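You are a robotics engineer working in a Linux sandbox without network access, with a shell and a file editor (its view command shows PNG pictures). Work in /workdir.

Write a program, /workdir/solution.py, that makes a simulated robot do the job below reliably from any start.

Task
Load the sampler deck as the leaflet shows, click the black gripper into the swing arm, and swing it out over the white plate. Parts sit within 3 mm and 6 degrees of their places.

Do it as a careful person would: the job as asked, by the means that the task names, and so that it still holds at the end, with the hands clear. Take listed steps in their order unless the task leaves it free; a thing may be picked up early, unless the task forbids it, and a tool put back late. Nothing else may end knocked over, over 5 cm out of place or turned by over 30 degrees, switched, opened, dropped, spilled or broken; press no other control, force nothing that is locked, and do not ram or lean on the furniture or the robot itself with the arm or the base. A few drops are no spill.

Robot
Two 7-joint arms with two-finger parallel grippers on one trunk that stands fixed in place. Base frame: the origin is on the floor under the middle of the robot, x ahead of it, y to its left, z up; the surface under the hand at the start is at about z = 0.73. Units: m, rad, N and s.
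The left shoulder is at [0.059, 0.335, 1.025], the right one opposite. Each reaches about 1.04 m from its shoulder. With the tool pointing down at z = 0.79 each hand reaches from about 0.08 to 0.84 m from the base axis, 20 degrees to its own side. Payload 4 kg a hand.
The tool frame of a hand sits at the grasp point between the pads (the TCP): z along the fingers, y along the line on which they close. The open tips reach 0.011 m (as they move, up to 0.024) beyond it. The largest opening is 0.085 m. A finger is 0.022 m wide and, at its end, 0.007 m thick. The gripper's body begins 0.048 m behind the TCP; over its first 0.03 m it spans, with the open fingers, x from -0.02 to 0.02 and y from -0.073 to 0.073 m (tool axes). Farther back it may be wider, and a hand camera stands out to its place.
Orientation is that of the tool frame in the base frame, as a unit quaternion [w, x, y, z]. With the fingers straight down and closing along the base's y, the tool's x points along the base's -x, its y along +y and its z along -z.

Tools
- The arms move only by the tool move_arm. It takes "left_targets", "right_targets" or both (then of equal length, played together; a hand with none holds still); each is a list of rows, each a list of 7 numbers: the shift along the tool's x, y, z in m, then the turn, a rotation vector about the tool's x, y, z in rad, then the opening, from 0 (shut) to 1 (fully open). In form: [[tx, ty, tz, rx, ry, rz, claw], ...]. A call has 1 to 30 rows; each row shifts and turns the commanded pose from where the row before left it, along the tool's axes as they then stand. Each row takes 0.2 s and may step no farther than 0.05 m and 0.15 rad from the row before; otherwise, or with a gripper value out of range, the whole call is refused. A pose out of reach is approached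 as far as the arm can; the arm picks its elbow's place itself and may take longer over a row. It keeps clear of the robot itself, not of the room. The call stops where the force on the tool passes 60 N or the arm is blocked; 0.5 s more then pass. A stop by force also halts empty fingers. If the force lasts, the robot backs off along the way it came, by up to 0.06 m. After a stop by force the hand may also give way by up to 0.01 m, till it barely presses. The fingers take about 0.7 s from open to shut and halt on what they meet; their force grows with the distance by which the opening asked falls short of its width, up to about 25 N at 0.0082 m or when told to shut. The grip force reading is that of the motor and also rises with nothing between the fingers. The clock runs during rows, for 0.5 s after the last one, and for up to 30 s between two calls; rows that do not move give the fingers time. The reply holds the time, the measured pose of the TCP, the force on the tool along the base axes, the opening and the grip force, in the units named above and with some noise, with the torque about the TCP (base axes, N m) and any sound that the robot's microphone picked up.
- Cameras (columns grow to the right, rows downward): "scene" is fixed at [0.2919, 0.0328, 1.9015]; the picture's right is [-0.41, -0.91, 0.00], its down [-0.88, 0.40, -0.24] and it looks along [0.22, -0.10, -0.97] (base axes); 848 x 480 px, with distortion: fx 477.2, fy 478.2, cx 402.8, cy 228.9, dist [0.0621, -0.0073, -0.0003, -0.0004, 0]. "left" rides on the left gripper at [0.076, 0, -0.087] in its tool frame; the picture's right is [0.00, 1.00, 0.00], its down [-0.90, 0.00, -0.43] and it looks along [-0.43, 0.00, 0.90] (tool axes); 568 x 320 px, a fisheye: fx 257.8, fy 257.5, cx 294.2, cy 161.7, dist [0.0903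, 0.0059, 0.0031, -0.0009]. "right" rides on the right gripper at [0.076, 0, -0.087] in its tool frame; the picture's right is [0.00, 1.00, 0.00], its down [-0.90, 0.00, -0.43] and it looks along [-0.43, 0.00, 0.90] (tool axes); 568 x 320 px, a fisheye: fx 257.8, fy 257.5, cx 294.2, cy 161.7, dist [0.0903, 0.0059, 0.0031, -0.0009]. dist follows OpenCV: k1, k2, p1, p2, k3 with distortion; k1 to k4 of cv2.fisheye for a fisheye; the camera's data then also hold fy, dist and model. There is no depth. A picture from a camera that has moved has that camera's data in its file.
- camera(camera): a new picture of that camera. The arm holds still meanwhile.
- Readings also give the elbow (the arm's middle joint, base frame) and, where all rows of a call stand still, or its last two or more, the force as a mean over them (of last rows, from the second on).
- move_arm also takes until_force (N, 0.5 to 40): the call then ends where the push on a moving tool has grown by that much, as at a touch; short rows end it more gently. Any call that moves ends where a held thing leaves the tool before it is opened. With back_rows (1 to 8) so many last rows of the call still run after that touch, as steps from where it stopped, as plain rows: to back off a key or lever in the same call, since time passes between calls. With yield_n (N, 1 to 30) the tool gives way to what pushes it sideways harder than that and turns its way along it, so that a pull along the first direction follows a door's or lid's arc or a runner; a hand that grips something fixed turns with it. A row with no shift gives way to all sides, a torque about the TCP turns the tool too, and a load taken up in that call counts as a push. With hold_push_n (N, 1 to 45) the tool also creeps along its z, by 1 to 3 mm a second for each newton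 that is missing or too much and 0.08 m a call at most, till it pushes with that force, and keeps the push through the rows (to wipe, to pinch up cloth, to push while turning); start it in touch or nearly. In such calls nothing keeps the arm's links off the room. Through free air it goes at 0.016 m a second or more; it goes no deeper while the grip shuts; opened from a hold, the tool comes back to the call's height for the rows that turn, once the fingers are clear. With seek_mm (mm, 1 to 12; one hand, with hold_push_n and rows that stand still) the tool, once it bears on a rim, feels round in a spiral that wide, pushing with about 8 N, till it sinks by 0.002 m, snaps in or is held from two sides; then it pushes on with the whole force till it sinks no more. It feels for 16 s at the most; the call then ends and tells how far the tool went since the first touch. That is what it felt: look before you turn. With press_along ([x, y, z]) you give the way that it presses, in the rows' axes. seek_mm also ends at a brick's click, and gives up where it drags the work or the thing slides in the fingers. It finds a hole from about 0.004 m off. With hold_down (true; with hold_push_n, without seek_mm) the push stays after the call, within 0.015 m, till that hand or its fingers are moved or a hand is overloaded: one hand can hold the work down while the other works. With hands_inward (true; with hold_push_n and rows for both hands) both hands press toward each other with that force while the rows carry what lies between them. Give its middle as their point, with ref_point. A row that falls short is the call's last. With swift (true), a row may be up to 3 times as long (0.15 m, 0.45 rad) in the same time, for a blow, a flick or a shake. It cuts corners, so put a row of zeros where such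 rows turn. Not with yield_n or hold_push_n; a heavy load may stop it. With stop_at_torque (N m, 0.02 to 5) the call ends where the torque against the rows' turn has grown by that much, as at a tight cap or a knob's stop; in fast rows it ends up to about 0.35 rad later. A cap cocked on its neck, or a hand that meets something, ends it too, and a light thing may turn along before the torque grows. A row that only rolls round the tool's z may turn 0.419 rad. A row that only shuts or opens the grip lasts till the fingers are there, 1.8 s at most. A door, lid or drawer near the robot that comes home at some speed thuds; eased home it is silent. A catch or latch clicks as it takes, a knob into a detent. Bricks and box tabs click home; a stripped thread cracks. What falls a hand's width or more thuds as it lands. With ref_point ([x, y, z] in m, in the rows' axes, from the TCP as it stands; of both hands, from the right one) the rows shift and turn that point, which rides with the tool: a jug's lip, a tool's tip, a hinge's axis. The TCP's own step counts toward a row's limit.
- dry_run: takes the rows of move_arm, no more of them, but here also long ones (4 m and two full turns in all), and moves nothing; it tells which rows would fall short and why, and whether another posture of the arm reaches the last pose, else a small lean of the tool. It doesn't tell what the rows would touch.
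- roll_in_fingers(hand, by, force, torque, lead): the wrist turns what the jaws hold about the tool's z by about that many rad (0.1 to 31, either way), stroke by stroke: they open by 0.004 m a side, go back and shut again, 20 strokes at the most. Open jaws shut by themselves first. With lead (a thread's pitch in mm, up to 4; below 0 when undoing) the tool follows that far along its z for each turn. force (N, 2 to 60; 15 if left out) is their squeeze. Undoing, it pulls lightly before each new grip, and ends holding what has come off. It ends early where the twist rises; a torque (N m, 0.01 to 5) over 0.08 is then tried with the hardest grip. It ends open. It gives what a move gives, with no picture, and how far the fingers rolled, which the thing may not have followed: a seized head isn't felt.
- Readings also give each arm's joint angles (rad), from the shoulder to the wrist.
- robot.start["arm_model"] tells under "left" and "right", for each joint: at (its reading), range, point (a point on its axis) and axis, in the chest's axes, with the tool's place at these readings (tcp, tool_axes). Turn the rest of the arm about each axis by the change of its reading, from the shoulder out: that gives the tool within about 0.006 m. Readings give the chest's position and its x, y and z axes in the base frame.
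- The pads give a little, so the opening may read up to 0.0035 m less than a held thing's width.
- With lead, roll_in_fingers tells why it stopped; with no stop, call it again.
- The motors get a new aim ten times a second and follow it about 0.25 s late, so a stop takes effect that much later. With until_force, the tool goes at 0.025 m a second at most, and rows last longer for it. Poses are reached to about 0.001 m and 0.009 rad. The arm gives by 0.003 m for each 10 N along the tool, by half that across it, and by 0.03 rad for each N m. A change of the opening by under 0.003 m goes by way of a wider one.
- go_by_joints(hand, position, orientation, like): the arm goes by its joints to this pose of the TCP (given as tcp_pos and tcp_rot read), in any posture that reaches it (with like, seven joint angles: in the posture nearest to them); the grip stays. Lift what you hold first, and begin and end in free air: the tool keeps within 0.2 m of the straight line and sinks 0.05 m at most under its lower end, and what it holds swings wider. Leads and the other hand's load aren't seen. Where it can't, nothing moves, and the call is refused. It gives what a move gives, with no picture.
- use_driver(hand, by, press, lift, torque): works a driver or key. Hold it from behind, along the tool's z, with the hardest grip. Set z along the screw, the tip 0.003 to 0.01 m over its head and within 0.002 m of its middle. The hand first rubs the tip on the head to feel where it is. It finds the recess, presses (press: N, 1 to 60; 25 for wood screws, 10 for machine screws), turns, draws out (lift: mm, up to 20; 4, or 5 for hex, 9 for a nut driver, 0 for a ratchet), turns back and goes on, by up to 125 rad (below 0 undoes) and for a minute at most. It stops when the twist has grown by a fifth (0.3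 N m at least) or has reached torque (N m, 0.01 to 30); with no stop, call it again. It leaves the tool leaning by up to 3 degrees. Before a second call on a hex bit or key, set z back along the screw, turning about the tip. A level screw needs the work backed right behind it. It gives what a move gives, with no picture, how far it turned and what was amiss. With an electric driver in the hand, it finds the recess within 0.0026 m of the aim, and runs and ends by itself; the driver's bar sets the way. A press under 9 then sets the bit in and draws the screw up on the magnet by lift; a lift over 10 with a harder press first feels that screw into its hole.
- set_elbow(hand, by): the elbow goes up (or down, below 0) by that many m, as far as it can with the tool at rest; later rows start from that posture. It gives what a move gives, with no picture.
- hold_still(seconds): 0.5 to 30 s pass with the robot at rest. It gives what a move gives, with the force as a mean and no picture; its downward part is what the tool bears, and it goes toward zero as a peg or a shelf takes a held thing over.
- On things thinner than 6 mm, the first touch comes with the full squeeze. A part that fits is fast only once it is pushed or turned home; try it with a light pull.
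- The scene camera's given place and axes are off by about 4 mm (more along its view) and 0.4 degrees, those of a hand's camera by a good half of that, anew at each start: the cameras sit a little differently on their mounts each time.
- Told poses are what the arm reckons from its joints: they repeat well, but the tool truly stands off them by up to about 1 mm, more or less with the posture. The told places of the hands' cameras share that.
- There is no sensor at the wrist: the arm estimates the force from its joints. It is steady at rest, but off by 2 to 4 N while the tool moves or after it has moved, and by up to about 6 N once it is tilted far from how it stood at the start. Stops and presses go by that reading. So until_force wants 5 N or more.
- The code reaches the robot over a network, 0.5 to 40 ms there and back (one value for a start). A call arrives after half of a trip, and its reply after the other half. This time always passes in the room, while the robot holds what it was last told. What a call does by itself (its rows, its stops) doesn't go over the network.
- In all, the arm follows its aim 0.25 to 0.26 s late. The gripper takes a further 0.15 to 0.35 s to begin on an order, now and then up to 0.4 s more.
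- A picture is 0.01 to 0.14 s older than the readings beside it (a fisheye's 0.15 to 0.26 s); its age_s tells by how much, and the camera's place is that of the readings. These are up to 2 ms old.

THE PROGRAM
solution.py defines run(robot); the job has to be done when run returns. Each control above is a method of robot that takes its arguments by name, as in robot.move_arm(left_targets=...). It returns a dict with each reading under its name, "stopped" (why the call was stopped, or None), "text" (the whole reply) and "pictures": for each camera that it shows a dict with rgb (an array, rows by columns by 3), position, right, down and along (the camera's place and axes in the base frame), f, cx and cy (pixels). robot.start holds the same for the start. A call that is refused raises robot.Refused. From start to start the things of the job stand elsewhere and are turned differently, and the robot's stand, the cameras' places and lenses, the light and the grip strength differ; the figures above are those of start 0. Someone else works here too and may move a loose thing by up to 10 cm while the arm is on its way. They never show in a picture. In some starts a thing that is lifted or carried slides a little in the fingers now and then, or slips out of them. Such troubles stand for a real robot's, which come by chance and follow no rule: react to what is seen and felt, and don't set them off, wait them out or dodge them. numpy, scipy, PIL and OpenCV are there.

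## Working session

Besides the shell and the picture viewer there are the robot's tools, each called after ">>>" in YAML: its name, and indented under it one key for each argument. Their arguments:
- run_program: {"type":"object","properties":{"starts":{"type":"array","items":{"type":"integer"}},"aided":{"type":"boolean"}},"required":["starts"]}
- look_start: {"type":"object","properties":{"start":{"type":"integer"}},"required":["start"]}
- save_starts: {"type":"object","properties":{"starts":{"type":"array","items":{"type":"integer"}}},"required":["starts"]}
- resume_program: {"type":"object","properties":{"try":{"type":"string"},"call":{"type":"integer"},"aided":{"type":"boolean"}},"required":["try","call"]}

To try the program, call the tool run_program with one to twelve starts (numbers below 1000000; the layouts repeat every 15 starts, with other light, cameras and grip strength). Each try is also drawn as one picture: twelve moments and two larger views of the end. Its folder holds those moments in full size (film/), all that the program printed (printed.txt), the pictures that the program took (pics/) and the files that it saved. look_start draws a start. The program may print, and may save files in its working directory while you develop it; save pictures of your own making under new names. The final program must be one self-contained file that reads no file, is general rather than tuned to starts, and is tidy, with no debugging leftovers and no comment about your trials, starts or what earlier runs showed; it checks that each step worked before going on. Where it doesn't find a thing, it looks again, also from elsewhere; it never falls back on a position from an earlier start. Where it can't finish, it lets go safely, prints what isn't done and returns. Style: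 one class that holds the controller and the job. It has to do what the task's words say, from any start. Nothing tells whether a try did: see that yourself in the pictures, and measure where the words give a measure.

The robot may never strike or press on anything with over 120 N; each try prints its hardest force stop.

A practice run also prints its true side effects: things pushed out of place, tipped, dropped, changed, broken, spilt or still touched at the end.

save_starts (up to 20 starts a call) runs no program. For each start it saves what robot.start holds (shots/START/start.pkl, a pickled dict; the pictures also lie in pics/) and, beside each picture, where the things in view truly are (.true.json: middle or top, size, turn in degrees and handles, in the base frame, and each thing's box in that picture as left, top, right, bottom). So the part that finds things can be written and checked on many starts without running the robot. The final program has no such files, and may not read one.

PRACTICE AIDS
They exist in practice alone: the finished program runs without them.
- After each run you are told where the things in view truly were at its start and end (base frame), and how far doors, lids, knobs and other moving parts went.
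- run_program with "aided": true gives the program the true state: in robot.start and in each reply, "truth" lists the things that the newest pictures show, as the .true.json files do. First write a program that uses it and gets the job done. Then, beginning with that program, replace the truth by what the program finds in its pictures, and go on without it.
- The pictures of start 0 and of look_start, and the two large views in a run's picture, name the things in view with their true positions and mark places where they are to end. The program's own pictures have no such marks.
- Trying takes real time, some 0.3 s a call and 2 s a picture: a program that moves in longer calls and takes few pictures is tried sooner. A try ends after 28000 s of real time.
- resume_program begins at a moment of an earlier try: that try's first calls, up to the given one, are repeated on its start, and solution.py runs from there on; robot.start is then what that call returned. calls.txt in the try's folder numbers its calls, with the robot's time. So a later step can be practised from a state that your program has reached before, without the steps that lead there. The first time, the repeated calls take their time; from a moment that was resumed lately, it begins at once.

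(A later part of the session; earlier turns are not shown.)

```bash
cd /workdir && cat src/30_vision.py src/35_search.py
```

```text
# ---------------------------------------------------------------- pictures

def make_view(picture, hand=None, tool=None, opening=OPEN):
    """A picture with its camera; told is the camera's pose as reported, pose the one after calibration."""
    u, _, v = np.linalg.svd(np.c_[picture["right"], picture["down"], picture["along"]])
    told = frame(picture["position"], u @ v)
    view = Record(hand=hand, tool=tool, told=told, pose=told, fisheye=picture["model"] == "fisheye",
                  focal=np.array([picture["f"], picture["fy"]]), centre=np.array([picture["cx"], picture["cy"]]),
                  dist=np.array(picture["dist"], float), rgb=np.asarray(picture["rgb"], np.uint8))
    view.image = cv2.GaussianBlur(view.rgb.astype(np.float32), (0, 0), 0.6)
    blind = (cv2.blur(view.rgb.max(2), (5, 5)) < 3).astype(np.uint8)
    if hand:
        for piece in finger_outlines(opening):
            pixels = project(view, apply(tool, piece)).round().astype(np.int32)
            cv2.fillConvexPoly(blind, cv2.convexHull(pixels), 1)
    blind[[0, -1]] = 1
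    blind[:, [0, -1]] = 1
    view.clear = cv2.dilate(blind, np.ones((7, 7), np.uint8)) == 0
    return view


def project(view, points, pose=None):
    pose = view.pose if pose is None else pose
    q = (np.asarray(points, float) - pose[:3, 3]) @ pose[:3, :3]
    radius = np.hypot(q[..., 0], q[..., 1]) + 1e-12
    angle = np.minimum(np.arctan2(radius, q[..., 2]), 1.5)
    k = view.dist
    if view.fisheye:
        s = angle * angle
        bent = angle * (1 + s * (k[0] + s * (k[1] + s * (k[2] + s * k[3]))))
    else:
        slope = np.minimum(np.tan(angle), 1.6)
        bent = slope * (1 + slope ** 2 * (k[0] + slope ** 2 * k[1]))
    return q[..., :2] * (bent / radius)[..., None] * view.focal + view.centre


def in_sight(view, pixels):
    height, width = view.clear.shape
    column = np.clip(pixels[..., 0].round(), 0, width - 1).astype(int)
    row = np.clip(pixels[..., 1].round(), 0, height - 1).astype(int)
    return view.clear[row, column]


def lookup(image, pixels):
    """The image's values at sub-pixel places, given as rows of places."""
    pixels = pixels.astype(np.float32)
    return cv2.remap(image, pixels[..., 0], pixels[..., 1], cv2.INTER_LINEAR, borderMode=cv2.BORDER_REPLICATE)


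def unobstructed(view, points, solids):
    """Which of the points none of the solids hides."""
    eye = view.pose[:3, 3]
    low, high = np.r_[points, [eye]].min(0), np.r_[points, [eye]].max(0)
    between = [solid for solid in solids if (solid.corners.min(0) < high).all() and (solid.corners.max(0) > low).all()]
    return ~hidden(points, eye, between, -0.001)


def match_edges(view, model, pose, reach, others=()):
    """For each visible point on the model's edges, the picture's edge within reach pixels across it."""
    eye = apply(inverse(pose), view.pose[:3, 3])
    rows = model.edges
    sight = unit(eye - rows[:, :3])
    front_a, front_b = (rows[:, 6:9] * sight).sum(1) > 0, (rows[:, 9:12] * sight).sum(1) > 0
    index = np.flatnonzero(np.where(rows[:, 15] > 0, front_a | front_b, front_a ^ front_b))
    index = index[in_sight(view, project(view, apply(pose, rows[index, :3])))]
    index = index[~hidden(rows[index, :3], eye, model.solids)]
    index = index[unobstructed(view, apply(pose, rows[index, :3]), others)]
    if len(index) < 4:
        return None
    rows = rows[index]
    pixels = project(view, apply(pose, rows[:, :3]))
    along = unit(project(view, apply(pose, rows[:, :3] + 1e-3 * rows[:, 3:6])) - pixels)
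    across = along[:, ::-1] * (1, -1)
    across *= np.where(((project(view, apply(pose, rows[:, 12:15])) - pixels) * across).sum(1) > 0, -1, 1)[:, None]
    steps = np.arange(-int(2 * reach) - 2, int(2 * reach) + 3) / 2
    line = pixels[:, None] + steps[:, None] * across[:, None]
    profile = sum(lookup(view.image, line + shift * along[:, None]) for shift in (-1, 0, 1)) / 3
    slope = (profile[:, 2:] - profile[:, :-2]) / (profile[:, 1:-1].mean(2, keepdims=True) + 60) * 180
    strength = np.linalg.norm(slope, axis=2) * (slope.sum(2) * rows[:, 16:17] >= 0)
    before, here, after = strength[:, :-2], strength[:, 1:-1], strength[:, 2:]
    steps = steps[2:-2]
    merit = np.sqrt(here) * (here >= before) * (here > after) * np.exp(-(steps / reach) ** 2)
    each, best = np.arange(len(rows)), merit.argmax(1)
    before, here, after = before[each, best], here[each, best], after[each, best]
    offset = steps[best] + 0.25 * np.clip((after - before) / (2 * here - before - after + 1e-6), -1, 1)
    weight = np.clip((here - 3) / 12, 0, 1) * (merit[each, best] > 0)
    return Record(view=view, index=index, points=rows[:, :3], across=across, offset=offset, weight=weight,
                  target=pixels + offset[:, None] * across)


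def edge_errors(match, pose, camera=None):
    return ((project(match.view, apply(pose, match.points), camera) - match.target) * match.across).sum(1)


def robust_solve(errors, weight, start, sigma, scale, rounds=3):
    """Least squares that discounts errors over scale pixels; sigma is each unknown's prior spread about 0."""
    x = start.copy()
    for _ in range(rounds):
        error = errors(x)
        slopes = np.array([(errors(x + 1e-5 * step) - error) / 1e-5 for step in np.eye(len(x))]).T
        trust = weight / (1 + (error / scale) ** 2) ** 2 / PIXEL_NOISE ** 2
        normal = slopes.T @ (slopes * trust[:, None]) + np.diag(sigma ** -2.0)
        x -= np.linalg.solve(normal, slopes.T @ (trust * error) + x / sigma ** 2)
    return x


def fit_pose(views, model, pose, freedom, reaches=(6, 4, 2.5, 1.5), others=(), axes=None):
    """Moves a model till its edges lie on the pictures' edges.

    freedom is how far it may be off along and about each of the axes (0: held); these are the base's
    axes through the model's origin unless given. The result tells the share of edges that agree.
    """
    axes = frame(pose[:3, 3]) if axes is None else axes
    local = inverse(axes) @ pose
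    sigma = np.array(freedom, float)
    free = sigma > 0

    def posed(x):
        full = np.zeros(6)
        full[free] = x
        return axes @ frame(full[:3], full[3:]) @ local

    def errors(x):
        trial = posed(x)
        return np.concatenate([edge_errors(match, trial) for match in matches])

    x = np.zeros(free.sum())
    for reach in reaches:
        matches = [m for m in (match_edges(view, model, posed(x), reach, others) for view in views) if m]
        if not matches:
            return Record(pose=pose, agreement=0.0, count=0)
        weight = np.concatenate([match.weight for match in matches])
        x = robust_solve(errors, weight, x, sigma[free], 0.6 * reach)
    return Record(pose=posed(x), agreement=float(np.mean(weight * np.exp(-(errors(x) / 0.9) ** 2))), count=len(weight))




def edge_directions(views, xs, ys, height):
    """The pictures' edges laid on a level grid, as complex numbers of twice their direction, averaged."""
    points = np.stack([*np.meshgrid(xs, ys), np.full((len(ys), len(xs)), height)], -1)
    total, seen = np.zeros(points.shape[:2], complex), np.zeros(points.shape[:2])
    for view in views:
        pixels = project(view, points)
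        sight = view.pose[:3, 3] - points
        weight = in_sight(view, pixels) * (unit(sight)[..., 2].clip(0) * 0.3 / np.linalg.norm(sight, axis=-1)) ** 2
        level = np.log(lookup(view.image, pixels) + 40)
        slope = cv2.Sobel(level, -1, 1, 0) + 1j * cv2.Sobel(level, -1, 0, 1)
        doubled = (slope ** 2).sum(2)
        total += weight * doubled / (np.abs(doubled) + 0.25)
        seen += weight
    return total / (seen + 0.15)


def search(views, model, rest, centre, span, yaws, count, cell=0.002):
    """Poses on the table, best first, where the pictures show edges like the model's seen from above."""
    xs, ys = (np.arange(c - s, c + s, cell) for c, s in zip(centre, span))
    rows = model.edges
    up = rest[2, :3]
    front_a, front_b = rows[:, 6:9] @ up > 0.01, rows[:, 9:12] @ up > 0.01
    rows = rows[np.where(rows[:, 15] > 0, front_a | front_b, front_a ^ front_b) & (np.abs(rows[:, 3:6] @ up) < 0.3)]
    rows = rows[~hidden(rows[:, :3], 10 * up, model.solids)]
    points, tangents = apply(rest, rows[:, :3]), rows[:, 3:6] @ rest[:3, :3].T
    places, normals = points[:, 0] + 1j * points[:, 1], 1j * tangents[:, 0] - tangents[:, 1]
    levels = (points[:, 2] / 0.004).round()
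    layers = [levels == level for level in np.unique(levels) if np.mean(levels == level) > 0.08]
    size = [cv2.getOptimalDFTSize(len(axis) + int(np.abs(places).max() / cell)) for axis in (ys, xs)]
    blur = np.exp(-12 * (np.fft.fftfreq(size[0])[:, None] ** 2 + np.fft.fftfreq(size[1]) ** 2))
    spectra = [fft2(edge_directions(views, xs, ys, TABLE + points[layer, 2].mean()), size) * blur for layer in layers]
    scores = []
    for yaw in yaws:
        turned = places * np.exp(1j * yaw) / cell
        product = 0
        for layer, spectrum in zip(layers, spectra):
            kernel = np.zeros(size, np.complex64)
            np.add.at(kernel, (turned[layer].imag.round().astype(int), turned[layer].real.round().astype(int)),
                      (normals[layer] * np.exp(1j * yaw)) ** 2)
            product = product + spectrum * fft2(kernel).conj()
        scores.append(ifft2(product).real[:len(ys), :len(xs)] / len(places))
    best, which = np.max(scores, 0).astype(np.float32), np.argmax(scores, 0)
    peaks = np.argwhere((best == cv2.dilate(best, np.ones((7, 7), np.uint8))) & (best > 0.04))
    peaks = sorted(peaks, key=lambda peak: -best[tuple(peak)])[:count]
    return [Record(pose=flat(xs[j], ys[i], TABLE, yaws[which[i, j]]) @ rest, score=best[i, j]) for i, j in peaks]


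def white_balance(views, points):
    """The colour cast of a camera, taken from the grey table at the given points."""
    pixels = [project(view, points) for view in views]
    colours = np.concatenate([lookup(view.image, p[None])[0][in_sight(view, p)] for view, p in zip(views, pixels)])
    return np.median(colours / colours.mean(1, keepdims=True), 0)


def colour_share(views, part, pose, others=()):
    """How much of a part's painted piece has the part's hue in the pictures; what glare has paled counts half."""
    if part.hue is None:
        return 1.0
    points = apply(pose, part.core)
    others = [*others, *placed_solids(part.model, pose)[:-1]]
    matches = []
    for view in views:
        pixels = project(view, points)
        colours = np.float32(lookup(view.image, pixels[None]) / view.white / 255)
        hue, saturation, value = cv2.cvtColor(colours, cv2.COLOR_RGB2HSV)[0].T
        paled = (value > 0.85) & (saturation > 0.04)
        alike = (np.abs(wrap(hue - part.hue, 360)) < 17) * np.where(saturation > part.saturation, 1, paled / 2)
        matches += list(alike[in_sight(view, pixels) & unobstructed(view, points, others)])
    return (sum(matches) + 1) / (len(matches) + 2)


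def nearest_views(views, pose, count=4):
    views = [view for view in views if in_sight(view, project(view, pose[:3, 3] + 0.02 * CORNERS)).any()]
    return sorted(views, key=lambda view: np.linalg.norm(view.pose[:3, 3] - pose[:3, 3]))[:count]


def judged(views, part, fit, others):
    """Adds the merit of a part's fit: how well its edges and its colour agree, and how much of it shows."""
    fit.merit = fit.agreement * colour_share(views, part, fit.pose, others) ** 0.5 * min(fit.count / 25, 1)
    return fit


def best_of(fits):
    return max(fits, key=lambda fit: fit.merit, default=NOTHING)


def likeliest(fits):
    """The fit for which most edges speak, counted by how far its merit is above chance; upright ones are favoured."""
    return max(fits, key=lambda fit: (fit.merit - FOUND) * fit.count * (1.1 if stands(fit.pose) else 1), default=NOTHING)


def has_room(part, pose, solids):
    """Tells whether a part could be at a pose without reaching into other things."""
    return gaps(apply(pose, np.r_[part.core, part.points]), solids, 0.001).min() > -0.005


def settled(part, pose, solids, step):
    """The pose in which a part comes to rest, level or propped on solids that stand up to a step above its foot."""
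    points, middle = apply(pose, np.r_[part.model.corners, part.model.edges[:, :3]]), apply(pose, part.middle)
    arms = (points - middle)[:, :2]
    ground = ground_under(points[:, :2] - 0.0025 * unit(arms), solids, points[:, 2].min() + step)
    rise, slope_x, slope_y = linprog((1, 0, 0), -np.c_[np.ones(len(arms)), arms], points[:, 2] - ground,
                                     bounds=[(None, None), (-0.5, 0.5), (-0.5, 0.5)]).x
    return frame(middle + (0, 0, rise), (slope_y, -slope_x, 0)) @ moved(pose, -middle)


def fallen_poses(part, pose, solids):
    """The poses near a level one in which a part could have come to rest."""
    level, propped = (settled(part, pose, solids, step) for step in (0.002, 0.028))
    rests = [level, propped] if pose_distance(level, propped) > 0.003 else [level]
    return [rest for rest in rests if abs(apply(rest - pose, part.middle)[2]) < 0.014]


def locate(views, part, centre, span, others, rest=None):
    """The best fit of a part within span of the centre: upright on the table, or fallen and near a way to rest."""
    fallen, rest = rest is not None, np.eye(4) if rest is None else rest
    alike = len(part.turns) if abs(rest[2, 2]) > 0.99 else 1
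    yaws = [0] if alike > 2 else np.radians(np.arange(0, 360 / alike, 4))
    freedom = (0.004, 0.004, 0, 0, 0, 0.05 * (len(yaws) > 1))
    fits = []
    for guess in search(views, part.model, rest, centre, span, yaws, 40):
        near = nearest_views(views, guess.pose)
        for pose in fallen_poses(part, guess.pose, others) if fallen else [guess.pose]:
            if has_room(part, pose, others) and colour_share(near, part, pose, others) > 0.3:
                fits.append(judged(near, part, fit_pose(near, part.model, pose, freedom, (3, 2, 1.5), others), others))
        if len(fits) >= 5:
            break
    return best_of(fits)


def fit_close(view, part, pose, others):
    """Fits a part that rests within a few millimetres of a pose."""
    freedom = (0.003, 0.003, 0, 0, 0, 0.03 * (not part.round or not stands(pose)))
    fits = (fit_pose([view], part.model, flat(*shift) @ pose, freedom, (4, 2.5, 1.5), others) for shift in 0.0025 * NUDGES[:5])
    return best_of(judged([view], part, fit, others) for fit in fits)


def is_gone(view, part, pose, others):
    """Tells whether a picture shows a place clearly, and no part there."""
    points = apply(pose, part.points)
    shown = np.mean(in_sight(view, project(view, points)) & unobstructed(view, points, others))
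    near = np.linalg.norm((pose - view.pose)[:3, 3]) < 0.42
    return near and shown > 0.7 and fit_close(view, part, pose, others).merit < FAINT


def fit_held(view, part, grip, hold, freedom, reaches, drop=0.0, pitch=0.0):
    """Fits a part that is in the fingers, after it has sunk and turned there by so much.

    hold is the tool's pose in the part's frame. freedom is given along and about these axes: level across the
    fingers, the line on which they close, upward.
    """
    pose = view.tool @ inverse(hold)
    axes = frame((pose @ grip.aim)[:3, 3], level_axes(view.tool[:3, 1]))
    pose = axes @ frame((0, 0, -drop), (0, pitch, 0)) @ inverse(axes) @ pose
    fit = judged([view], part, fit_pose([view], part.model, pose, freedom, reaches, axes=axes), ())
    fit.hold = inverse(fit.pose) @ view.tool
    return fit


def fit_gripped(view, part, grip, hold, pose):
    """Fits a part that the fingers have just centred where it rests at a pose; hold is the grip as it was planned."""
    miss = inverse(pose @ hold) @ view.tool
    hold = hold @ frame(miss[:3, 3] * (1, 0, 1), turn_of(miss) * (0, 1, 0))
    return fit_held(view, part, grip, hold, (0.0015, 0.001, 0.0006, 0.004, 0.007, 0.006), (4, 2.5, 1.5))


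def follow_held(view, load):
    """Fits a carried part anew: as it sat before, unless the picture speaks clearly for a slide in the fingers."""
    def slid(drop, pitch=0.0):
        freedom = (0.0008, 0.0003, 0.001, 0.002, 0.018, 0.002) if pitch else (0.0002, 0.0003, 0.0004, 0.003, 0.002, 0.003)
        return fit_held(view, load.part, load.grip, load.hold, freedom, (4 if pitch else 2.5, 1.5), drop, pitch)

    best = slid(0)
    sunk = best_of(slid(drop) for drop in np.arange(0.0015, 0.027, 0.0012))
    if sunk.merit > best.merit + 0.1:
        best = sunk
    if load.may_turn and best.merit < 0.85 * load.merit:
        turned = best_of(slid(drop, side * pitch) for drop in (0, 0.003, 0.006, 0.01, 0.014)
                         for pitch in (0.04, 0.08, 0.13, 0.19, 0.26, 0.35, 0.45) for side in (1, -1))
        if turned.merit > 1.3 * best.merit:
            best = turned
    return best


def fit_resting(views, part, pose, others, tilt=0.03):
    """Fits a part near a pose, free to lie a little high or aslant."""
    yaw = tilt * (not part.round or not stands(pose))
    return judged(views, part, fit_pose(views, part.model, pose, (0.002, 0.002, 0.002, tilt, tilt, yaw), (5, 3, 1.5), others), others)


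def polished(views, part, fit, others):
    """Tilts and shifts the fit of a fallen part for as long as that clearly betters it."""
    while fit.merit < SURE:
        middle = apply(fit.pose, part.middle)
        steps = [frame(middle + (*shift, 0), (*tilt, 0)) @ frame(-middle)
                 for nudge in NUDGES[:5] for shift, tilt in ((0.004 * nudge, (0, 0)), ((0, 0), 0.08 * nudge))]
        better = best_of(fit_resting(views, part, step @ fit.pose, others, 0.06) for step in steps[1:])
        if better.merit < fit.merit + 0.08:
            break
        fit = better
    return fit


def unexplained(view, known):
    """A view without those of its edges that belong to a known shape."""
    match, taken = match_edges(view, known, np.eye(4), 2), np.zeros(view.clear.shape, np.uint8)
    for pixel in match.target[match.weight > 0.3] if match else ():
        cv2.circle(taken, pixel.round().astype(int), 2, 1, -1)
    return Record(**{**vars(view), "clear": view.clear & (taken == 0)})


def locate_fallen(views, part, centre, span, deck, others):
    """The best fit of a part that stands or lies near a centre, on the deck or on what that holds."""
    fits = []
    for rest in [rest for rest in resting_ways(part) if stands(rest) or way_up(part, rest)]:
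        for level in (0, DECK_TOP, 0.03, 0.05):
            area = (deck[:2, 3], DECK_SIZE / 2 + 0.04) if level else (centre, span)
            fits.append(locate(views, part, *area, others, moved(rest, (0, 0, level))))
        if fits[0].merit > SURE:
            break
    middle = part.core.mean(0)
    turn_over = frame(middle, (np.pi, 0, 0)) @ frame(-middle)
    refined = []
    for fit in sorted((fit for fit in fits if fit.count), key=lambda fit: -fit.merit * fit.count ** 0.3)[:4]:
        near = nearest_views(views, fit.pose)
        fit = polished(near, part, fit, others)
        refined += [fit, fit_resting(near, part, fit.pose @ turn_over, others)] if part.handles else [fit]
    return likeliest(fit for fit in refined if fit.merit > FOUND and has_room(part, fit.pose, [*others, TABLE_TOP]))


def resting_ways(part):
    """Poses in which a part can rest on a level ground, upright first."""
    middle = part.middle
    if part.round:
        ups = [(0, 1, 0), (0, 0, -1)]
    else:
        planes = ConvexHull(part.model.corners).equations
        feet = middle - (planes @ np.r_[middle, 1])[:, None] * planes[:, :3]
        ups = -planes[(feet @ planes[:, :3].T + planes[:, 3]).max(1) < 1e-6, :3]
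    rests = [np.eye(4)]
    for up in ups:
        if all((rest @ flat(0, 0, 0, turn))[2, :3] @ up < 0.98 for rest in rests for turn in part.turns):
            axis = unit(np.cross(up, (0, 0, 1))) if up[2] > -0.999 else np.eye(3)[0]
            pose = frame(rotation=axis * np.arccos(np.clip(up[2], -1, 1)))
            rests.append(moved(pose, -np.r_[apply(pose, middle)[:2], apply(pose, part.model.corners)[:, 2].min()]))
    return rests


def stands(pose):
    return pose[2, 2] > 0.9


def facing(part, pose, goal):
    """Of the poses in which a part looks the same, the one nearest to the goal."""
    turn = heading(inverse(pose) @ goal)
    return pose @ flat(0, 0, 0, turn - (0 if part.round else wrap(turn, 2 * np.pi / len(part.turns))))


def misplacement(part, pose, goal):
    """How far the farthest corner of a part is from where it belongs."""
    return np.linalg.norm(apply(facing(part, pose, goal), part.points) - apply(goal, part.points), axis=1).max()
```

```bash
cd /workdir && cat src/40_plan.py
```

```text
# ---------------------------------------------------------------- planning

def hold_pose(grip, lean):
    """The tool's pose in a part's frame; a lean above 0 raises the camera's side."""
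    to_tips = (grip.depth - 0.012 * abs(np.sin(lean))) / np.cos(lean)
    return grip.aim @ frame(rotation=(0, lean + np.pi, 0)) @ frame((0, 0, to_tips - tip_reach(grip.width)))


def toppled_grips(part, pose):
    """Grips for a part that doesn't stand upright, by those of its handles that lie about level."""
    ground = apply(pose, part.model.corners)[:, 2].min()
    grips = []
    for place in part.handles:
        point, across = apply(pose, place.point), pose[:3, :3] @ place.axis
        room = point[2] - ground - 0.002 - abs(across[2]) * (place.width / 2 + 0.012)
        if abs(across[2]) < 0.65 and room > 0.003:
            for side, depth, along in product((1, -1), {min(room, 0.016), min(room, 0.009)}, (0, 0.007, -0.007)):
                aim = inverse(pose) @ frame(point, level_axes(side * across)) @ flat(along, 0)
                grips.append(Record(width=place.width, aim=aim, depth=depth, leans=np.radians((*LEANS, -LEANS[-1])),
                                    cost=(0.016 - depth) * 60 + 5 * bool(along)))
    return grips


def hand_station(hand, pose):
    """The station of a tool pose, with the yaw in the middle of this wrist's range."""
    station = pose_station(pose, 0)
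    span = arm_span(hand, station)
    return pose_station(pose, SIDE[hand] * np.radians(163) + np.arctan2(span[1], span[0]))


def backed(pose, distance=STANDOFF):
    return pose @ frame((0, 0, -distance))


def crowding(poses, opening, solids):
    """A cost for how near the hand comes to things at some poses; endless if it touches."""
    points = hand_points(round(opening, 3))
    nearest = gaps(np.concatenate([apply(pose, points) for pose in poses]), solids, 0.018)
    return np.inf if nearest.min() < 0.0015 else (((0.018 - nearest) / 0.014) ** 3).sum()


def reach_cost(hand, poses):
    worst = 0.0
    for pose in poses:
        worst = max(worst, strain(hand, hand_station(hand, pose)))
        if worst > 1:
            return np.inf
    return worst ** 2


def handicap(failures, hand, hold):
    """A cost for using a hand, or its very hold, again after plans with it have failed."""
    return sum(1 + (pose_distance(hold, plan.hold) < 0.025) for plan in failures if plan.hand == hand)


def best_end(part, poses, hold, width, solids, hands):
    """For each of the hands that can, the best way to take or leave a part at one of the poses."""
    best = {hand: Record(cost=np.inf) for hand in hands}
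    for pose in poses if hands else ():
        for turn in part.turns if abs(pose[2, 2]) > 0.9 or not part.round else [0]:
            tool = pose @ flat(0, 0, 0, turn) @ hold
            if tool[2, 2] > -0.35:
                continue
            raised = moved(tool, (0, 0, part.depth + HOVER))
            costs = {hand: reach_cost(hand, [tool, raised, backed(tool)]) for hand in hands}
            if not any(costs[hand] < best[hand].cost for hand in hands):
                continue
            sweep, own = [tool, backed(tool, STANDOFF / 2), backed(tool)], placed_solids(part.model, pose)
            tight, opening = min((crowding(sweep + [raised], opening, solids) + crowding(sweep, opening, own), opening)
                                 for opening in width + np.array([0.016, 0.009, 0.006]))
            for hand in hands:
                if costs[hand] + tight < best[hand].cost:
                    best[hand] = Record(cost=costs[hand] + tight, pose=pose, turn=flat(0, 0, 0, turn), opening=opening)
    return {hand: end for hand, end in best.items() if end.cost < np.inf}


def best_transfer(part, start, goals, solids, failures):
    """The best way for one hand to bring a part from its pose to one of the goals, if there is any."""
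    options = [(grip.cost + 2 * lean ** 2 + 0.3 * max(-lean, 0), grip, lean)
               for grip in (part.grips if stands(start) else toppled_grips(part, start)) for lean in grip.leans]
    best = Record(cost=np.inf, hand=None, final=False)
    for extra, grip, lean in sorted(options, key=lambda option: option[0]):
        hold = hold_pose(grip, lean)
        if extra + 0.6 > best.cost:
            break
        if all((goal @ flat(0, 0, 0, turn) @ hold)[2, 2] > -0.35 for goal in goals[:1] for turn in part.turns):
            continue
        takes = best_end(part, [start], hold, grip.width, solids, SIDE)
        for hand, leave in best_end(part, goals, hold, grip.width, solids, takes).items():
            cost = takes[hand].cost + leave.cost + extra + handicap(failures, hand, hold)
            if cost < best.cost:
                best = Record(hand=hand, grip=grip, hold=hold, take=takes[hand], leave=leave, cost=cost, final=False)
    return best


def free_spots(part, deck, solids, rest=np.eye(4), yaws=(0, 45, -45)):
    """Poses for a part on open parts of the table, where both hands or one can work at ease; the best come first."""
    def room(pose, limit):
        return gaps(apply(pose, part.points[::2]) + (0, 0, 0.005), solids, limit).min()

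    spots = [deck @ flat(x, y) for x in np.arange(-0.26, 0.11, 0.03) for y in np.arange(-0.39, 0.40, 0.03)]
    rated = [(room(spot @ rest, 0.07), spot) for spot in spots]
    chosen = []
    for gap, spot in sorted(rated, key=lambda pair: np.hypot(pair[1][0, 3] - 0.5, pair[1][1, 3] / 2) - 5 * pair[0]):
        if gap > 0.015 and all(np.linalg.norm((spot - other)[:3, 3]) > 0.1 for other in chosen):
            chosen.append(spot)
    yaws = [0] if part.round and stands(rest) else np.radians(yaws)
    poses = [spot @ flat(0, 0, 0, yaw) @ rest for spot in chosen[:5] for yaw in yaws]
    return [pose for pose in poses if room(pose, 0.02) > 0.01]


def plan_transfer(part, start, goal, deck, solids, failures):
    """A transfer straight to the goal or, where that is awkward, to a free spot from which it goes better."""
    room = solids + [TABLE_TOP]
    best = best_transfer(part, start, [goal], room, failures)
    best.final = True
    for spot in free_spots(part, deck, solids) if best.cost > AWKWARD else ():
        if not best.final and np.linalg.norm((spot - best.leave.pose)[:3, 3]) > 0.01:
            break
        first = best_transfer(part, start, [spot], room, failures)
        if first.cost + 1 < best.cost:
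            first.cost += 1 + max(best_transfer(part, spot, [goal], room, failures).cost - 4, 0)
            best = min(best, first, key=lambda plan: plan.cost)
    return best


def way_up(part, pose):
    """The shortest series of ways to rest that leads from a toppled part's pose to upright, one grip for each turn."""
    def one_grip(a, b):
        """Tells whether the hand can come from one direction that is steep enough in both poses."""
        ups = np.array([a[2, :3], b[2, :3]])
        pairs = [ups - np.outer(ups @ place.axis, place.axis) for place in part.handles]
        return any((pair @ unit(unit(pair).sum(0))).min() > 0.55 for pair in pairs)

    upright, *rests = resting_ways(part)
    own = max(rests, key=lambda rest: max((rest @ flat(0, 0, 0, turn))[2, :3] @ pose[2, :3] for turn in part.turns))
    ways = [[own, *between, upright] for count in range(3) for between in permutations(rests, count)]
    return min((way for way in ways if all(map(one_grip, way, way[1:]))), default=[],
               key=lambda way: (len(way), max(-a[2, :3] @ b[2, :3] for a, b in zip(way, way[1:]))))


def plan_raising(part, start, deck, solids, failures):
    """A transfer that turns a toppled part toward upright or, failing that, lays it where that can be done."""
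    room, way = solids + [TABLE_TOP], way_up(part, start)
    spots = [free_spots(part, deck, solids, rest, range(0, 360, 45)) for rest in way[:3]]
    for index in (1, 0) if way else ():
        plan = best_transfer(part, start, spots[index], room, failures)
        if plan.hand and stands(way[index]):
            return plan
        for pose in spots[index] if plan.hand else ():
            if best_transfer(part, pose, spots[index + 1][:16], room, failures).hand:
                plan = best_transfer(part, start, [pose], room, failures)
                if plan.hand:
                    return plan
    return Record(hand=None)


def plan_press(pose, solids, failures):
    """The best hand and its tool's pose for pressing on the gripper, with the finger tips' lowest edge over its peg."""
    options = []
    for turn in np.arange(4) * np.pi / 2:
        for lean in np.radians(LEANS[:7]):
            hold = (flat(PEG[0], 0, PEG_ARM_TOP + 0.004, turn) @ frame(rotation=(0, lean + np.pi, 0))
                    @ frame((0.011 * np.sign(lean), 0, -tip_reach(0))))
            options += [Record(hand=hand, tool=pose @ hold, cost=end.cost + 4 * lean ** 2 + handicap(failures, hand, hold))
                        for hand, end in best_end(PARTS["black gripper"], [pose], hold, 0, solids, SIDE).items()]
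    return min(options, key=lambda option: option.cost, default=None)


def plan_swing(arm, angle, solids, carried, failures):
    """The best hand and its tool's poses for turning the swing arm by its beam through an angle."""
    options = []
    for grip in BEAM_GRIPS:
        for lean in grip.leans:
            hold = hold_pose(grip, lean)
            poses = [arm @ flat(0, 0, 0, turn) @ hold for turn in np.linspace(0, angle, 19)]
            ends = [backed(poses[0]), backed(poses[-1])]
            cost = (crowding(poses[::3] + ends, BEAM_OPENING, solids) + crowding([poses[0], ends[0]], BEAM_OPENING, carried)
                    + 2 * lean ** 2)
            for hand in SIDE:
                if abs(hand_station(hand, poses[-1])[3] - hand_station(hand, poses[0])[3]) < np.pi:
                    options.append(Record(hand=hand, hold=hold, poses=poses,
                                          cost=cost + reach_cost(hand, poses) + handicap(failures, hand, hold)))
    return min(options, key=lambda option: option.cost)


def route(hand, start, goal, points, solids, laden):
    """Stations from start to goal that are safe for the points of the tool and its load; a load is kept low."""
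    known = {}

    def gap_at(station):
        key = station.tobytes()
        if key not in known:
            reachable = strain(hand, station) <= max(1.1, strain(hand, start))
            gap = gaps(apply(station_pose(station), points), solids, CLEARANCE).min() if reachable else -2
            known[key] = gap - (gap < 0.0005)
        return known[key]

    def slack(stations, wanted, floor):
        """By how much a stretch keeps more distance than is wanted; it is followed only while that is over a floor."""
        track, least = interpolate(stations, 0.012, 0.09), np.inf
        for station in track[len(track) // 2::4] + track[::-1]:
            least = min(least, gap_at(station) - wanted + 0.002)
            if least <= floor:
                break
        return least

    def way_out(station, aside, level):
        stations = [station] if aside is None else [station, within_reach(hand, shifted(station, (*aside, 0.008)))]
        return stations + [within_reach(hand, shifted(stations[-1], (0, 0, max(level - stations[-1][2], 0))))]

    def crossing(a, b, bow):
        side = np.cross(unit((b - a)[:3]), (0, 0, 1))
        return [a, shifted((a + b) / 2, bow * side), b]

    def cost(option):
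        level, bow, pair = option
        detour = abs(bow) / 2 + sum(np.hypot(*aside) + 0.05 for aside in pair if aside)
        return detour + (2.6 * level if laden else abs(level - CRUISE))

    asides = [(size * np.cos(turn), size * np.sin(turn)) for size in (0.035, 0.08) for turn in np.arange(8) * np.pi / 4]
    asides += [(-0.14, 0), (-0.22, 0)]
    pairs = [*product([None, *asides], [None]), *product([None], asides), ((-0.08, 0),) * 2, ((-0.2, 0),) * 2]
    levels = min(start[2], goal[2]) + np.arange(0, 0.22, 0.025)
    best, best_slack = None, -0.5
    for level, bow, pair in sorted(product(levels, BOWS, pairs), key=cost):
        out, back = (way_out(end, aside, level) for end, aside in zip((start, goal), pair))
        across, margin = crossing(out[-1], back[-1], bow), np.inf
        for stretch, wanted in ((out, gap_at(start)), (back, gap_at(goal)), (across, CLEARANCE)):
            if margin > best_slack:
                margin = min(margin, slack(stretch, wanted, best_slack))
        if margin > best_slack:
            best, best_slack = out[1:] + across[1:-1] + back[::-1], margin
        if best_slack >= 0:
            break
    return best
```

```bash
cd /workdir && cat src/50_robot.py
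```

```text
# ---------------------------------------------------------------- the job

class Unfinished(Exception):
    """A step of the job can't be done."""


class Setback(Exception):
    """An attempt went wrong and has to be made anew."""


class DeckLoader:
    """Finds the parts, loads the sampler deck, mounts the gripper and swings it over the plate."""

    def __init__(self, robot):
        self.robot = robot
        self.station = {hand: np.array([0, 0, 0, side * (np.pi - robot.start[hand + "_joint angles"][6]), 0, 0])
                        for hand, side in SIDE.items()}
        self.opening = {hand: OPEN for hand in SIDE}
        self.mount = {hand: np.eye(4) for hand in SIDE}
        self.white = {hand: np.ones(3) for hand in SIDE}
        self.failures = []
        self.jams = 0
        self.poses = {}
        self.seated = []
        self.doubts = {name: 0 for name in PARTS}
        self.strays = []
        self.clicked = False
        self.load = None
        self.note(robot.start)

    # ------------------------------------------------------------ moving

    def note(self, reply):
        self.reply = reply
        self.clicked = self.clicked or "snap" in str(reply.get("heard", ""))
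        for hand in SIDE:
            self.station[hand] = pose_station(told_tool(reply, hand), self.station[hand][3])

    def tool(self, hand):
        return station_pose(self.station[hand])

    def station_for(self, hand, pose):
        return pose_station(pose, self.station[hand][3])

    def move(self, paths, still=0, step=0.047, **options):
        """Leads hands through lists of stations, then rests for some rows. Tells whether nothing stopped them."""
        tracks = {hand: interpolate([self.station[hand], *path], step) for hand, path in paths.items()}
        count = max(map(len, tracks.values())) + still
        tracks = {hand: [self.station[hand], *track, *[track[-1]] * (count - len(track))] for hand, track in tracks.items()}
        for first in range(0, count, 30):
            pieces = {hand: track[first:first + 31] for hand, track in tracks.items()}
            rows = {hand + "_targets": tool_rows(piece, self.opening[hand]) for hand, piece in pieces.items()}
            reply = self.robot.move_arm(**rows, **options)
            arrived = not reply["stopped"]
            for hand, piece in pieces.items():
                misses = [pose_distance(station_pose(station), told_tool(reply, hand)) for station in piece]
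                self.station[hand] = piece[np.argmin(misses)]
                arrived = arrived and misses[-1] < 0.02
            self.note(reply)
            if not arrived:
                return False
        return True

    def press(self, hand, station, step):
        """Moves gently to a station; one stop may be noise in the force, a second one is a touch."""
        return any(self.move({hand: [station]}, step=step, until_force=force) for force in (8, 10))

    def set_fingers(self, hand, opening):
        self.opening[hand] = opening
        self.move({hand: []}, still=6)

    def travel(self, hand, goal, still=SETTLE):
        """Leads a hand, with what it holds, round all known things to a station."""
        sag = posture(hand, self.station[hand]).elbow - self.reply[hand + "_elbow"][2]
        if sag > 0.025 and not self.load:
            self.note(self.robot.set_elbow(hand=hand, by=float(sag)))
        points = hand_points(round(max(self.opening[hand], self.reply[hand + "_opening"]), 3))[::2]
        if self.load:
            outline = self.load.part.points
            points = np.r_[points, apply(inverse(self.load.hold), np.r_[outline, outline - (0, 0, 0.008)])]
        path = route(hand, self.station[hand], goal, points, self.solids() + [TABLE_TOP], bool(self.load))
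        if path is None or not self.move({hand: path}, still):
            raise Setback("the way was barred")

    def park(self, hand):
        station = np.array([0.41, 0.56 * SIDE[hand], 1.0, np.pi * SIDE[hand], 0, 0])
        if np.linalg.norm(self.station[hand] - station) > 0.05:
            self.travel(hand, station, still=0)
        self.turn_shoulder_forward(hand)

    def park_both(self):
        for hand in SIDE:
            with suppress(Setback):
                self.park(hand)

    def turn_shoulder_forward(self, hand):
        """Brings an arm whose shoulder is turned backward into the posture in which it reaches across the table."""
        joints, position, orientation = (self.reply[hand + key] for key in ("_joint angles", "_tcp_pos", "_tcp_rot"))
        if abs(joints[0]) > np.pi / 2 and joints[1] < 0:
            with suppress(self.robot.Refused):
                self.note(self.robot.go_by_joints(hand=hand, position=position, orientation=orientation,
                                                  like=[0, 0.5, 0, joints[3], 0, *joints[5:]]))

    def draw_back(self, hand):
        self.move({hand: [within_reach(hand, self.station_for(hand, backed(self.tool(hand))))]}, SETTLE, 0.02)

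    def let_go(self, hand, opening):
        self.load = None
        self.set_fingers(hand, opening)
        self.draw_back(hand)

    # ------------------------------------------------------------ looking

    def view_of(self, hand, picture):
        view = make_view(picture, hand, self.tool(hand), self.reply[hand + "_opening"])
        view.pose, view.white = view.told @ self.mount[hand], self.white[hand]
        return view

    def look(self, hand):
        return self.view_of(hand, self.robot.camera(camera=hand)["pictures"][hand])

    def look_with_both(self, left, right):
        self.move({"left": [left], "right": [right]}, still=SETTLE)
        return [self.look(hand) for hand in SIDE]

    def look_around(self, point, distance=0.3):
        """Pictures of a place from three sides, taken by the hand that is nearer."""
        hand = "left" if point[1] > 0 else "right"
        with suppress(Setback):
            self.park(OTHER[hand])
        self.opening[hand] = OPEN
        views = []
        for yaw, lean_x, lean_y in ((115, 10, 0), (180, 0, 0), (245, 10, 0)):
            with suppress(Setback):
                self.travel(hand, viewpoint(hand, point, distance, SIDE[hand] * yaw, lean_x, lean_y))
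            views.append(self.look(hand))
        return views

    def survey(self, turn=0):
        """Pictures of the whole table, with both hands turned by some degrees from their usual way."""
        views = []
        for x, y, lean in ((-0.19, 0.13, 0), (0, 0.13, 20), (0.17, 0.13, 35), (0.17, -0.09, 35), (0, -0.09, 20),
                           (-0.19, -0.09, 0)):
            views += self.look_with_both(*(viewpoint(hand, self.on_deck((x, y + 0.24 * side, 0)), 0.38, (180 + turn) * side, lean)
                                           for hand, side in SIDE.items()))
        return views

    def on_deck(self, points):
        return apply(self.poses["deck"], points)

    def work_area(self):
        """The middle of the part of the table on which loose parts are looked for, and how far it spans."""
        return self.on_deck((0.02, 0.02, 0))[:2], (0.38, 0.52)

    def things(self, *without):
        """The shapes and poses of everything known, except the named things."""
        fixtures = [(model, self.poses["deck"] @ pose) for model, pose in FIXTURES]
        return fixtures + [(MODELS[name], pose) for name, pose in self.poses.items() if name not in without]

    def solids(self, *without):
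        return [solid for thing in self.things(*without) for solid in placed_solids(*thing)]

    def goal(self, name):
        return self.poses[PARTS[name].base] @ PARTS[name].place

    def register(self, view, others=()):
        """Corrects a view by the deck and what is seated on it; returns the correction."""
        fixed = scene([(MODELS[name], self.poses[name]) for name in ("deck", "swing arm", *self.seated)])
        fit = fit_pose([view], fixed, np.eye(4), (0.001,) * 3 + (0.004,) * 3, (4, 2.5, 1.5), others, axes=view.tool)
        correction = inverse(fit.pose)
        view.pose, view.tool = correction @ view.pose, correction @ view.tool
        return correction

    # ------------------------------------------------------------ finding things

    def find_deck(self):
        views = [self.view_of(hand, self.robot.start["pictures"][hand]) for hand in SIDE]
        for x, y in ((0.6, 0.0), (0.6, 0.15), (0.6, -0.15), (0.45, 0.0), (None, None)):
            guesses = search(views, DECK, np.eye(4), (0.6, 0), (0.35, 0.55), np.radians(np.arange(-21, 22, 1.5)), 3, 0.003)
            fits = [fit_pose(views, DECK, guess.pose, (0.01, 0.01, 0, 0, 0, 0.03)) for guess in guesses]
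            best = max(fits, key=lambda fit: fit.agreement, default=None)
            if best and best.agreement > 0.38:
                self.poses["deck"] = best.pose
                return
            if x is not None:
                views = self.look_with_both(*(viewpoint(hand, (x, y + 0.15 * side, TABLE), 0.42, 180 * side, 15)
                                              for hand, side in SIDE.items()))
        raise Unfinished("the deck was not found")

    def calibrate(self, views):
        """Fits the deck's place and the way both cameras sit on their mounts to all the pictures at once."""
        start = self.poses["deck"]

        def unpack(x):
            return start @ flat(x[0], x[1], 0, x[2]), {"left": frame(x[3:6], x[6:9]), "right": frame(x[9:12], x[12:])}

        def errors(x):
            deck, mount = unpack(x)
            return np.concatenate([edge_errors(match, deck, match.view.told @ mount[match.view.hand]) for match in matches])

        x = np.zeros(15)
        sigma = np.array([0.01, 0.01, 0.03] + 2 * ([0.002] * 3 + [0.004] * 3))
        for reach in (7, 5, 3, 2, 1.5):
            matches = [m for m in (match_edges(view, DECK, self.poses["deck"], reach) for view in views) if m]
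            x = robust_solve(errors, np.concatenate([match.weight for match in matches]), x, sigma, 0.6 * reach)
            self.poses["deck"], self.mount = unpack(x)
            for view in views:
                view.pose = view.told @ self.mount[view.hand]
        table = self.on_deck([(x, y, 0) for x in np.arange(-0.3, 0.13, 0.02) for y in np.arange(-0.42, 0.45, 0.02)
                              if abs(x) > 0.12 or abs(y) > 0.19])
        for hand in SIDE:
            self.white[hand] = white_balance([view for view in views if view.hand == hand], table)
        for view in views:
            view.white = self.white[view.hand]

    def find_leaflet(self, views):
        feet = search(views, LEAFLET, np.eye(4), self.on_deck((0.18, -0.05, 0))[:2], (0.07, 0.12),
                      np.radians(np.arange(-12, 13, 1.5)), 1, 0.003)
        for foot in feet:
            near = nearest_views(views, foot.pose, 8)
            fits = [fit_pose(near, LEAFLET, foot.pose @ flat(0, y), (0.005, 0.02, 0, 0, 0, 0.02), (9, 5, 2.5, 1.5))
                    for y in np.arange(-0.135, 0.14, 0.015)]
            self.poses["leaflet"] = max(fits, key=lambda fit: fit.agreement).pose

    def find_swing_arm(self, views):
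        """Finds the angle of the swing arm, by the gripper too once that is in it."""
        pivot = self.poses["deck"] @ flat(*PIVOT, 0, -np.pi / 2)
        mounted = "black gripper" in self.seated
        model = scene([(SWING_ARM, np.eye(4))] + [(MODELS["black gripper"], PARTS["black gripper"].place)] * mounted)
        near, others = nearest_views(views, pivot, 6), self.solids("swing arm", *["black gripper"] * mounted)
        fits = [fit_pose(near, model, pivot @ flat(0, 0, 0, -angle), (0, 0, 0, 0, 0, 0.1), others=others)
                for angle in np.radians(np.arange(0, 91, 5))]
        arm = max(fits, key=lambda fit: fit.agreement).pose
        self.poses["swing arm"] = pivot if abs(wrap(heading(arm) - heading(pivot))) < AT_STOP else arm
        if mounted:
            self.poses["black gripper"] = self.goal("black gripper")

    def find_parts(self, views):
        """Looks for the parts that are not yet known, standing anywhere on the table."""
        for name in SEARCH_ORDER:
            if name not in self.poses:
                fit = locate(views, PARTS[name], *self.work_area(), self.solids())
                self.log("note", name, "found %.2f" % fit.merit)
                if fit.merit > FOUND:
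                    self.poses[name] = fit.pose

    def find_all(self):
        self.find_deck()
        for hand in SIDE:
            self.turn_shoulder_forward(hand)
        views = []
        for yaw, lean in ((90, -15), (270, 15)):
            views += self.look_with_both(viewpoint("left", self.on_deck((-0.04, 0.15, 0)), 0.3, yaw, 10, lean),
                                         viewpoint("right", self.on_deck((-0.04, -0.15, 0)), 0.3, yaw - 360, 10, lean))
        views += self.survey()
        self.calibrate(views)
        self.find_leaflet(views)
        self.find_swing_arm(views)
        self.find_parts(views)
        for turn in (50, -50):
            if not set(PARTS) <= set(self.poses):
                self.find_parts(self.survey(turn))
        missing = [name for name in PARTS if name not in self.poses]
        if missing:
            raise Unfinished("not found: " + ", ".join(missing))

    def notice_strays(self, view):
        """Notes the loose parts that have left their places in a picture; tells whether there are any."""
        for name in PARTS:
            if name in self.poses and name not in self.seated + self.strays and self.doubts[name] < 3:
                if is_gone(view, PARTS[name], self.poses[name], self.solids(name)):
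                    self.log("note", name, "STRAY")
                    self.doubts[name] += 1
                    self.strays.append(name)
        return bool(self.strays)

    def find_astray(self, name, views, centre, span):
        """The best fit of a part on its place, or standing or lying on the table or the deck."""
        for view in views[:3]:
            self.notice_strays(view)
        part, goal = PARTS[name], self.goal(name)
        best = fit_resting(nearest_views(views, goal), part, goal, self.solids("deck"))
        if best.merit < SURE:
            known = scene(self.things(*self.strays))
            views = [unexplained(view, known) for view in views]
            best = likeliest([best, locate_fallen(views, part, centre, span, self.poses["deck"], known.solids)])
        self.log("astray", name, best)
        return best

    def find_again(self, name, last):
        """Looks for a part round the place where it was last and, unless it is plainly there, all over the table."""
        self.strays = [other for other in self.strays if other != name]
        self.poses.pop(name, None)
        best = self.find_astray(name, self.look_around((*last[:2], TABLE)), last[:2], (0.17, 0.17))
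        for turn in (0, 50):
            if best.merit < LIKELY or (turn == 0 and len(self.failures) > 1):
                self.park_both()
                best = likeliest([best, self.find_astray(name, self.survey(turn), *self.work_area())])
        if best.merit < FOUND:
            raise Unfinished(f"the {name} was lost")
        self.poses[name] = best.pose
```

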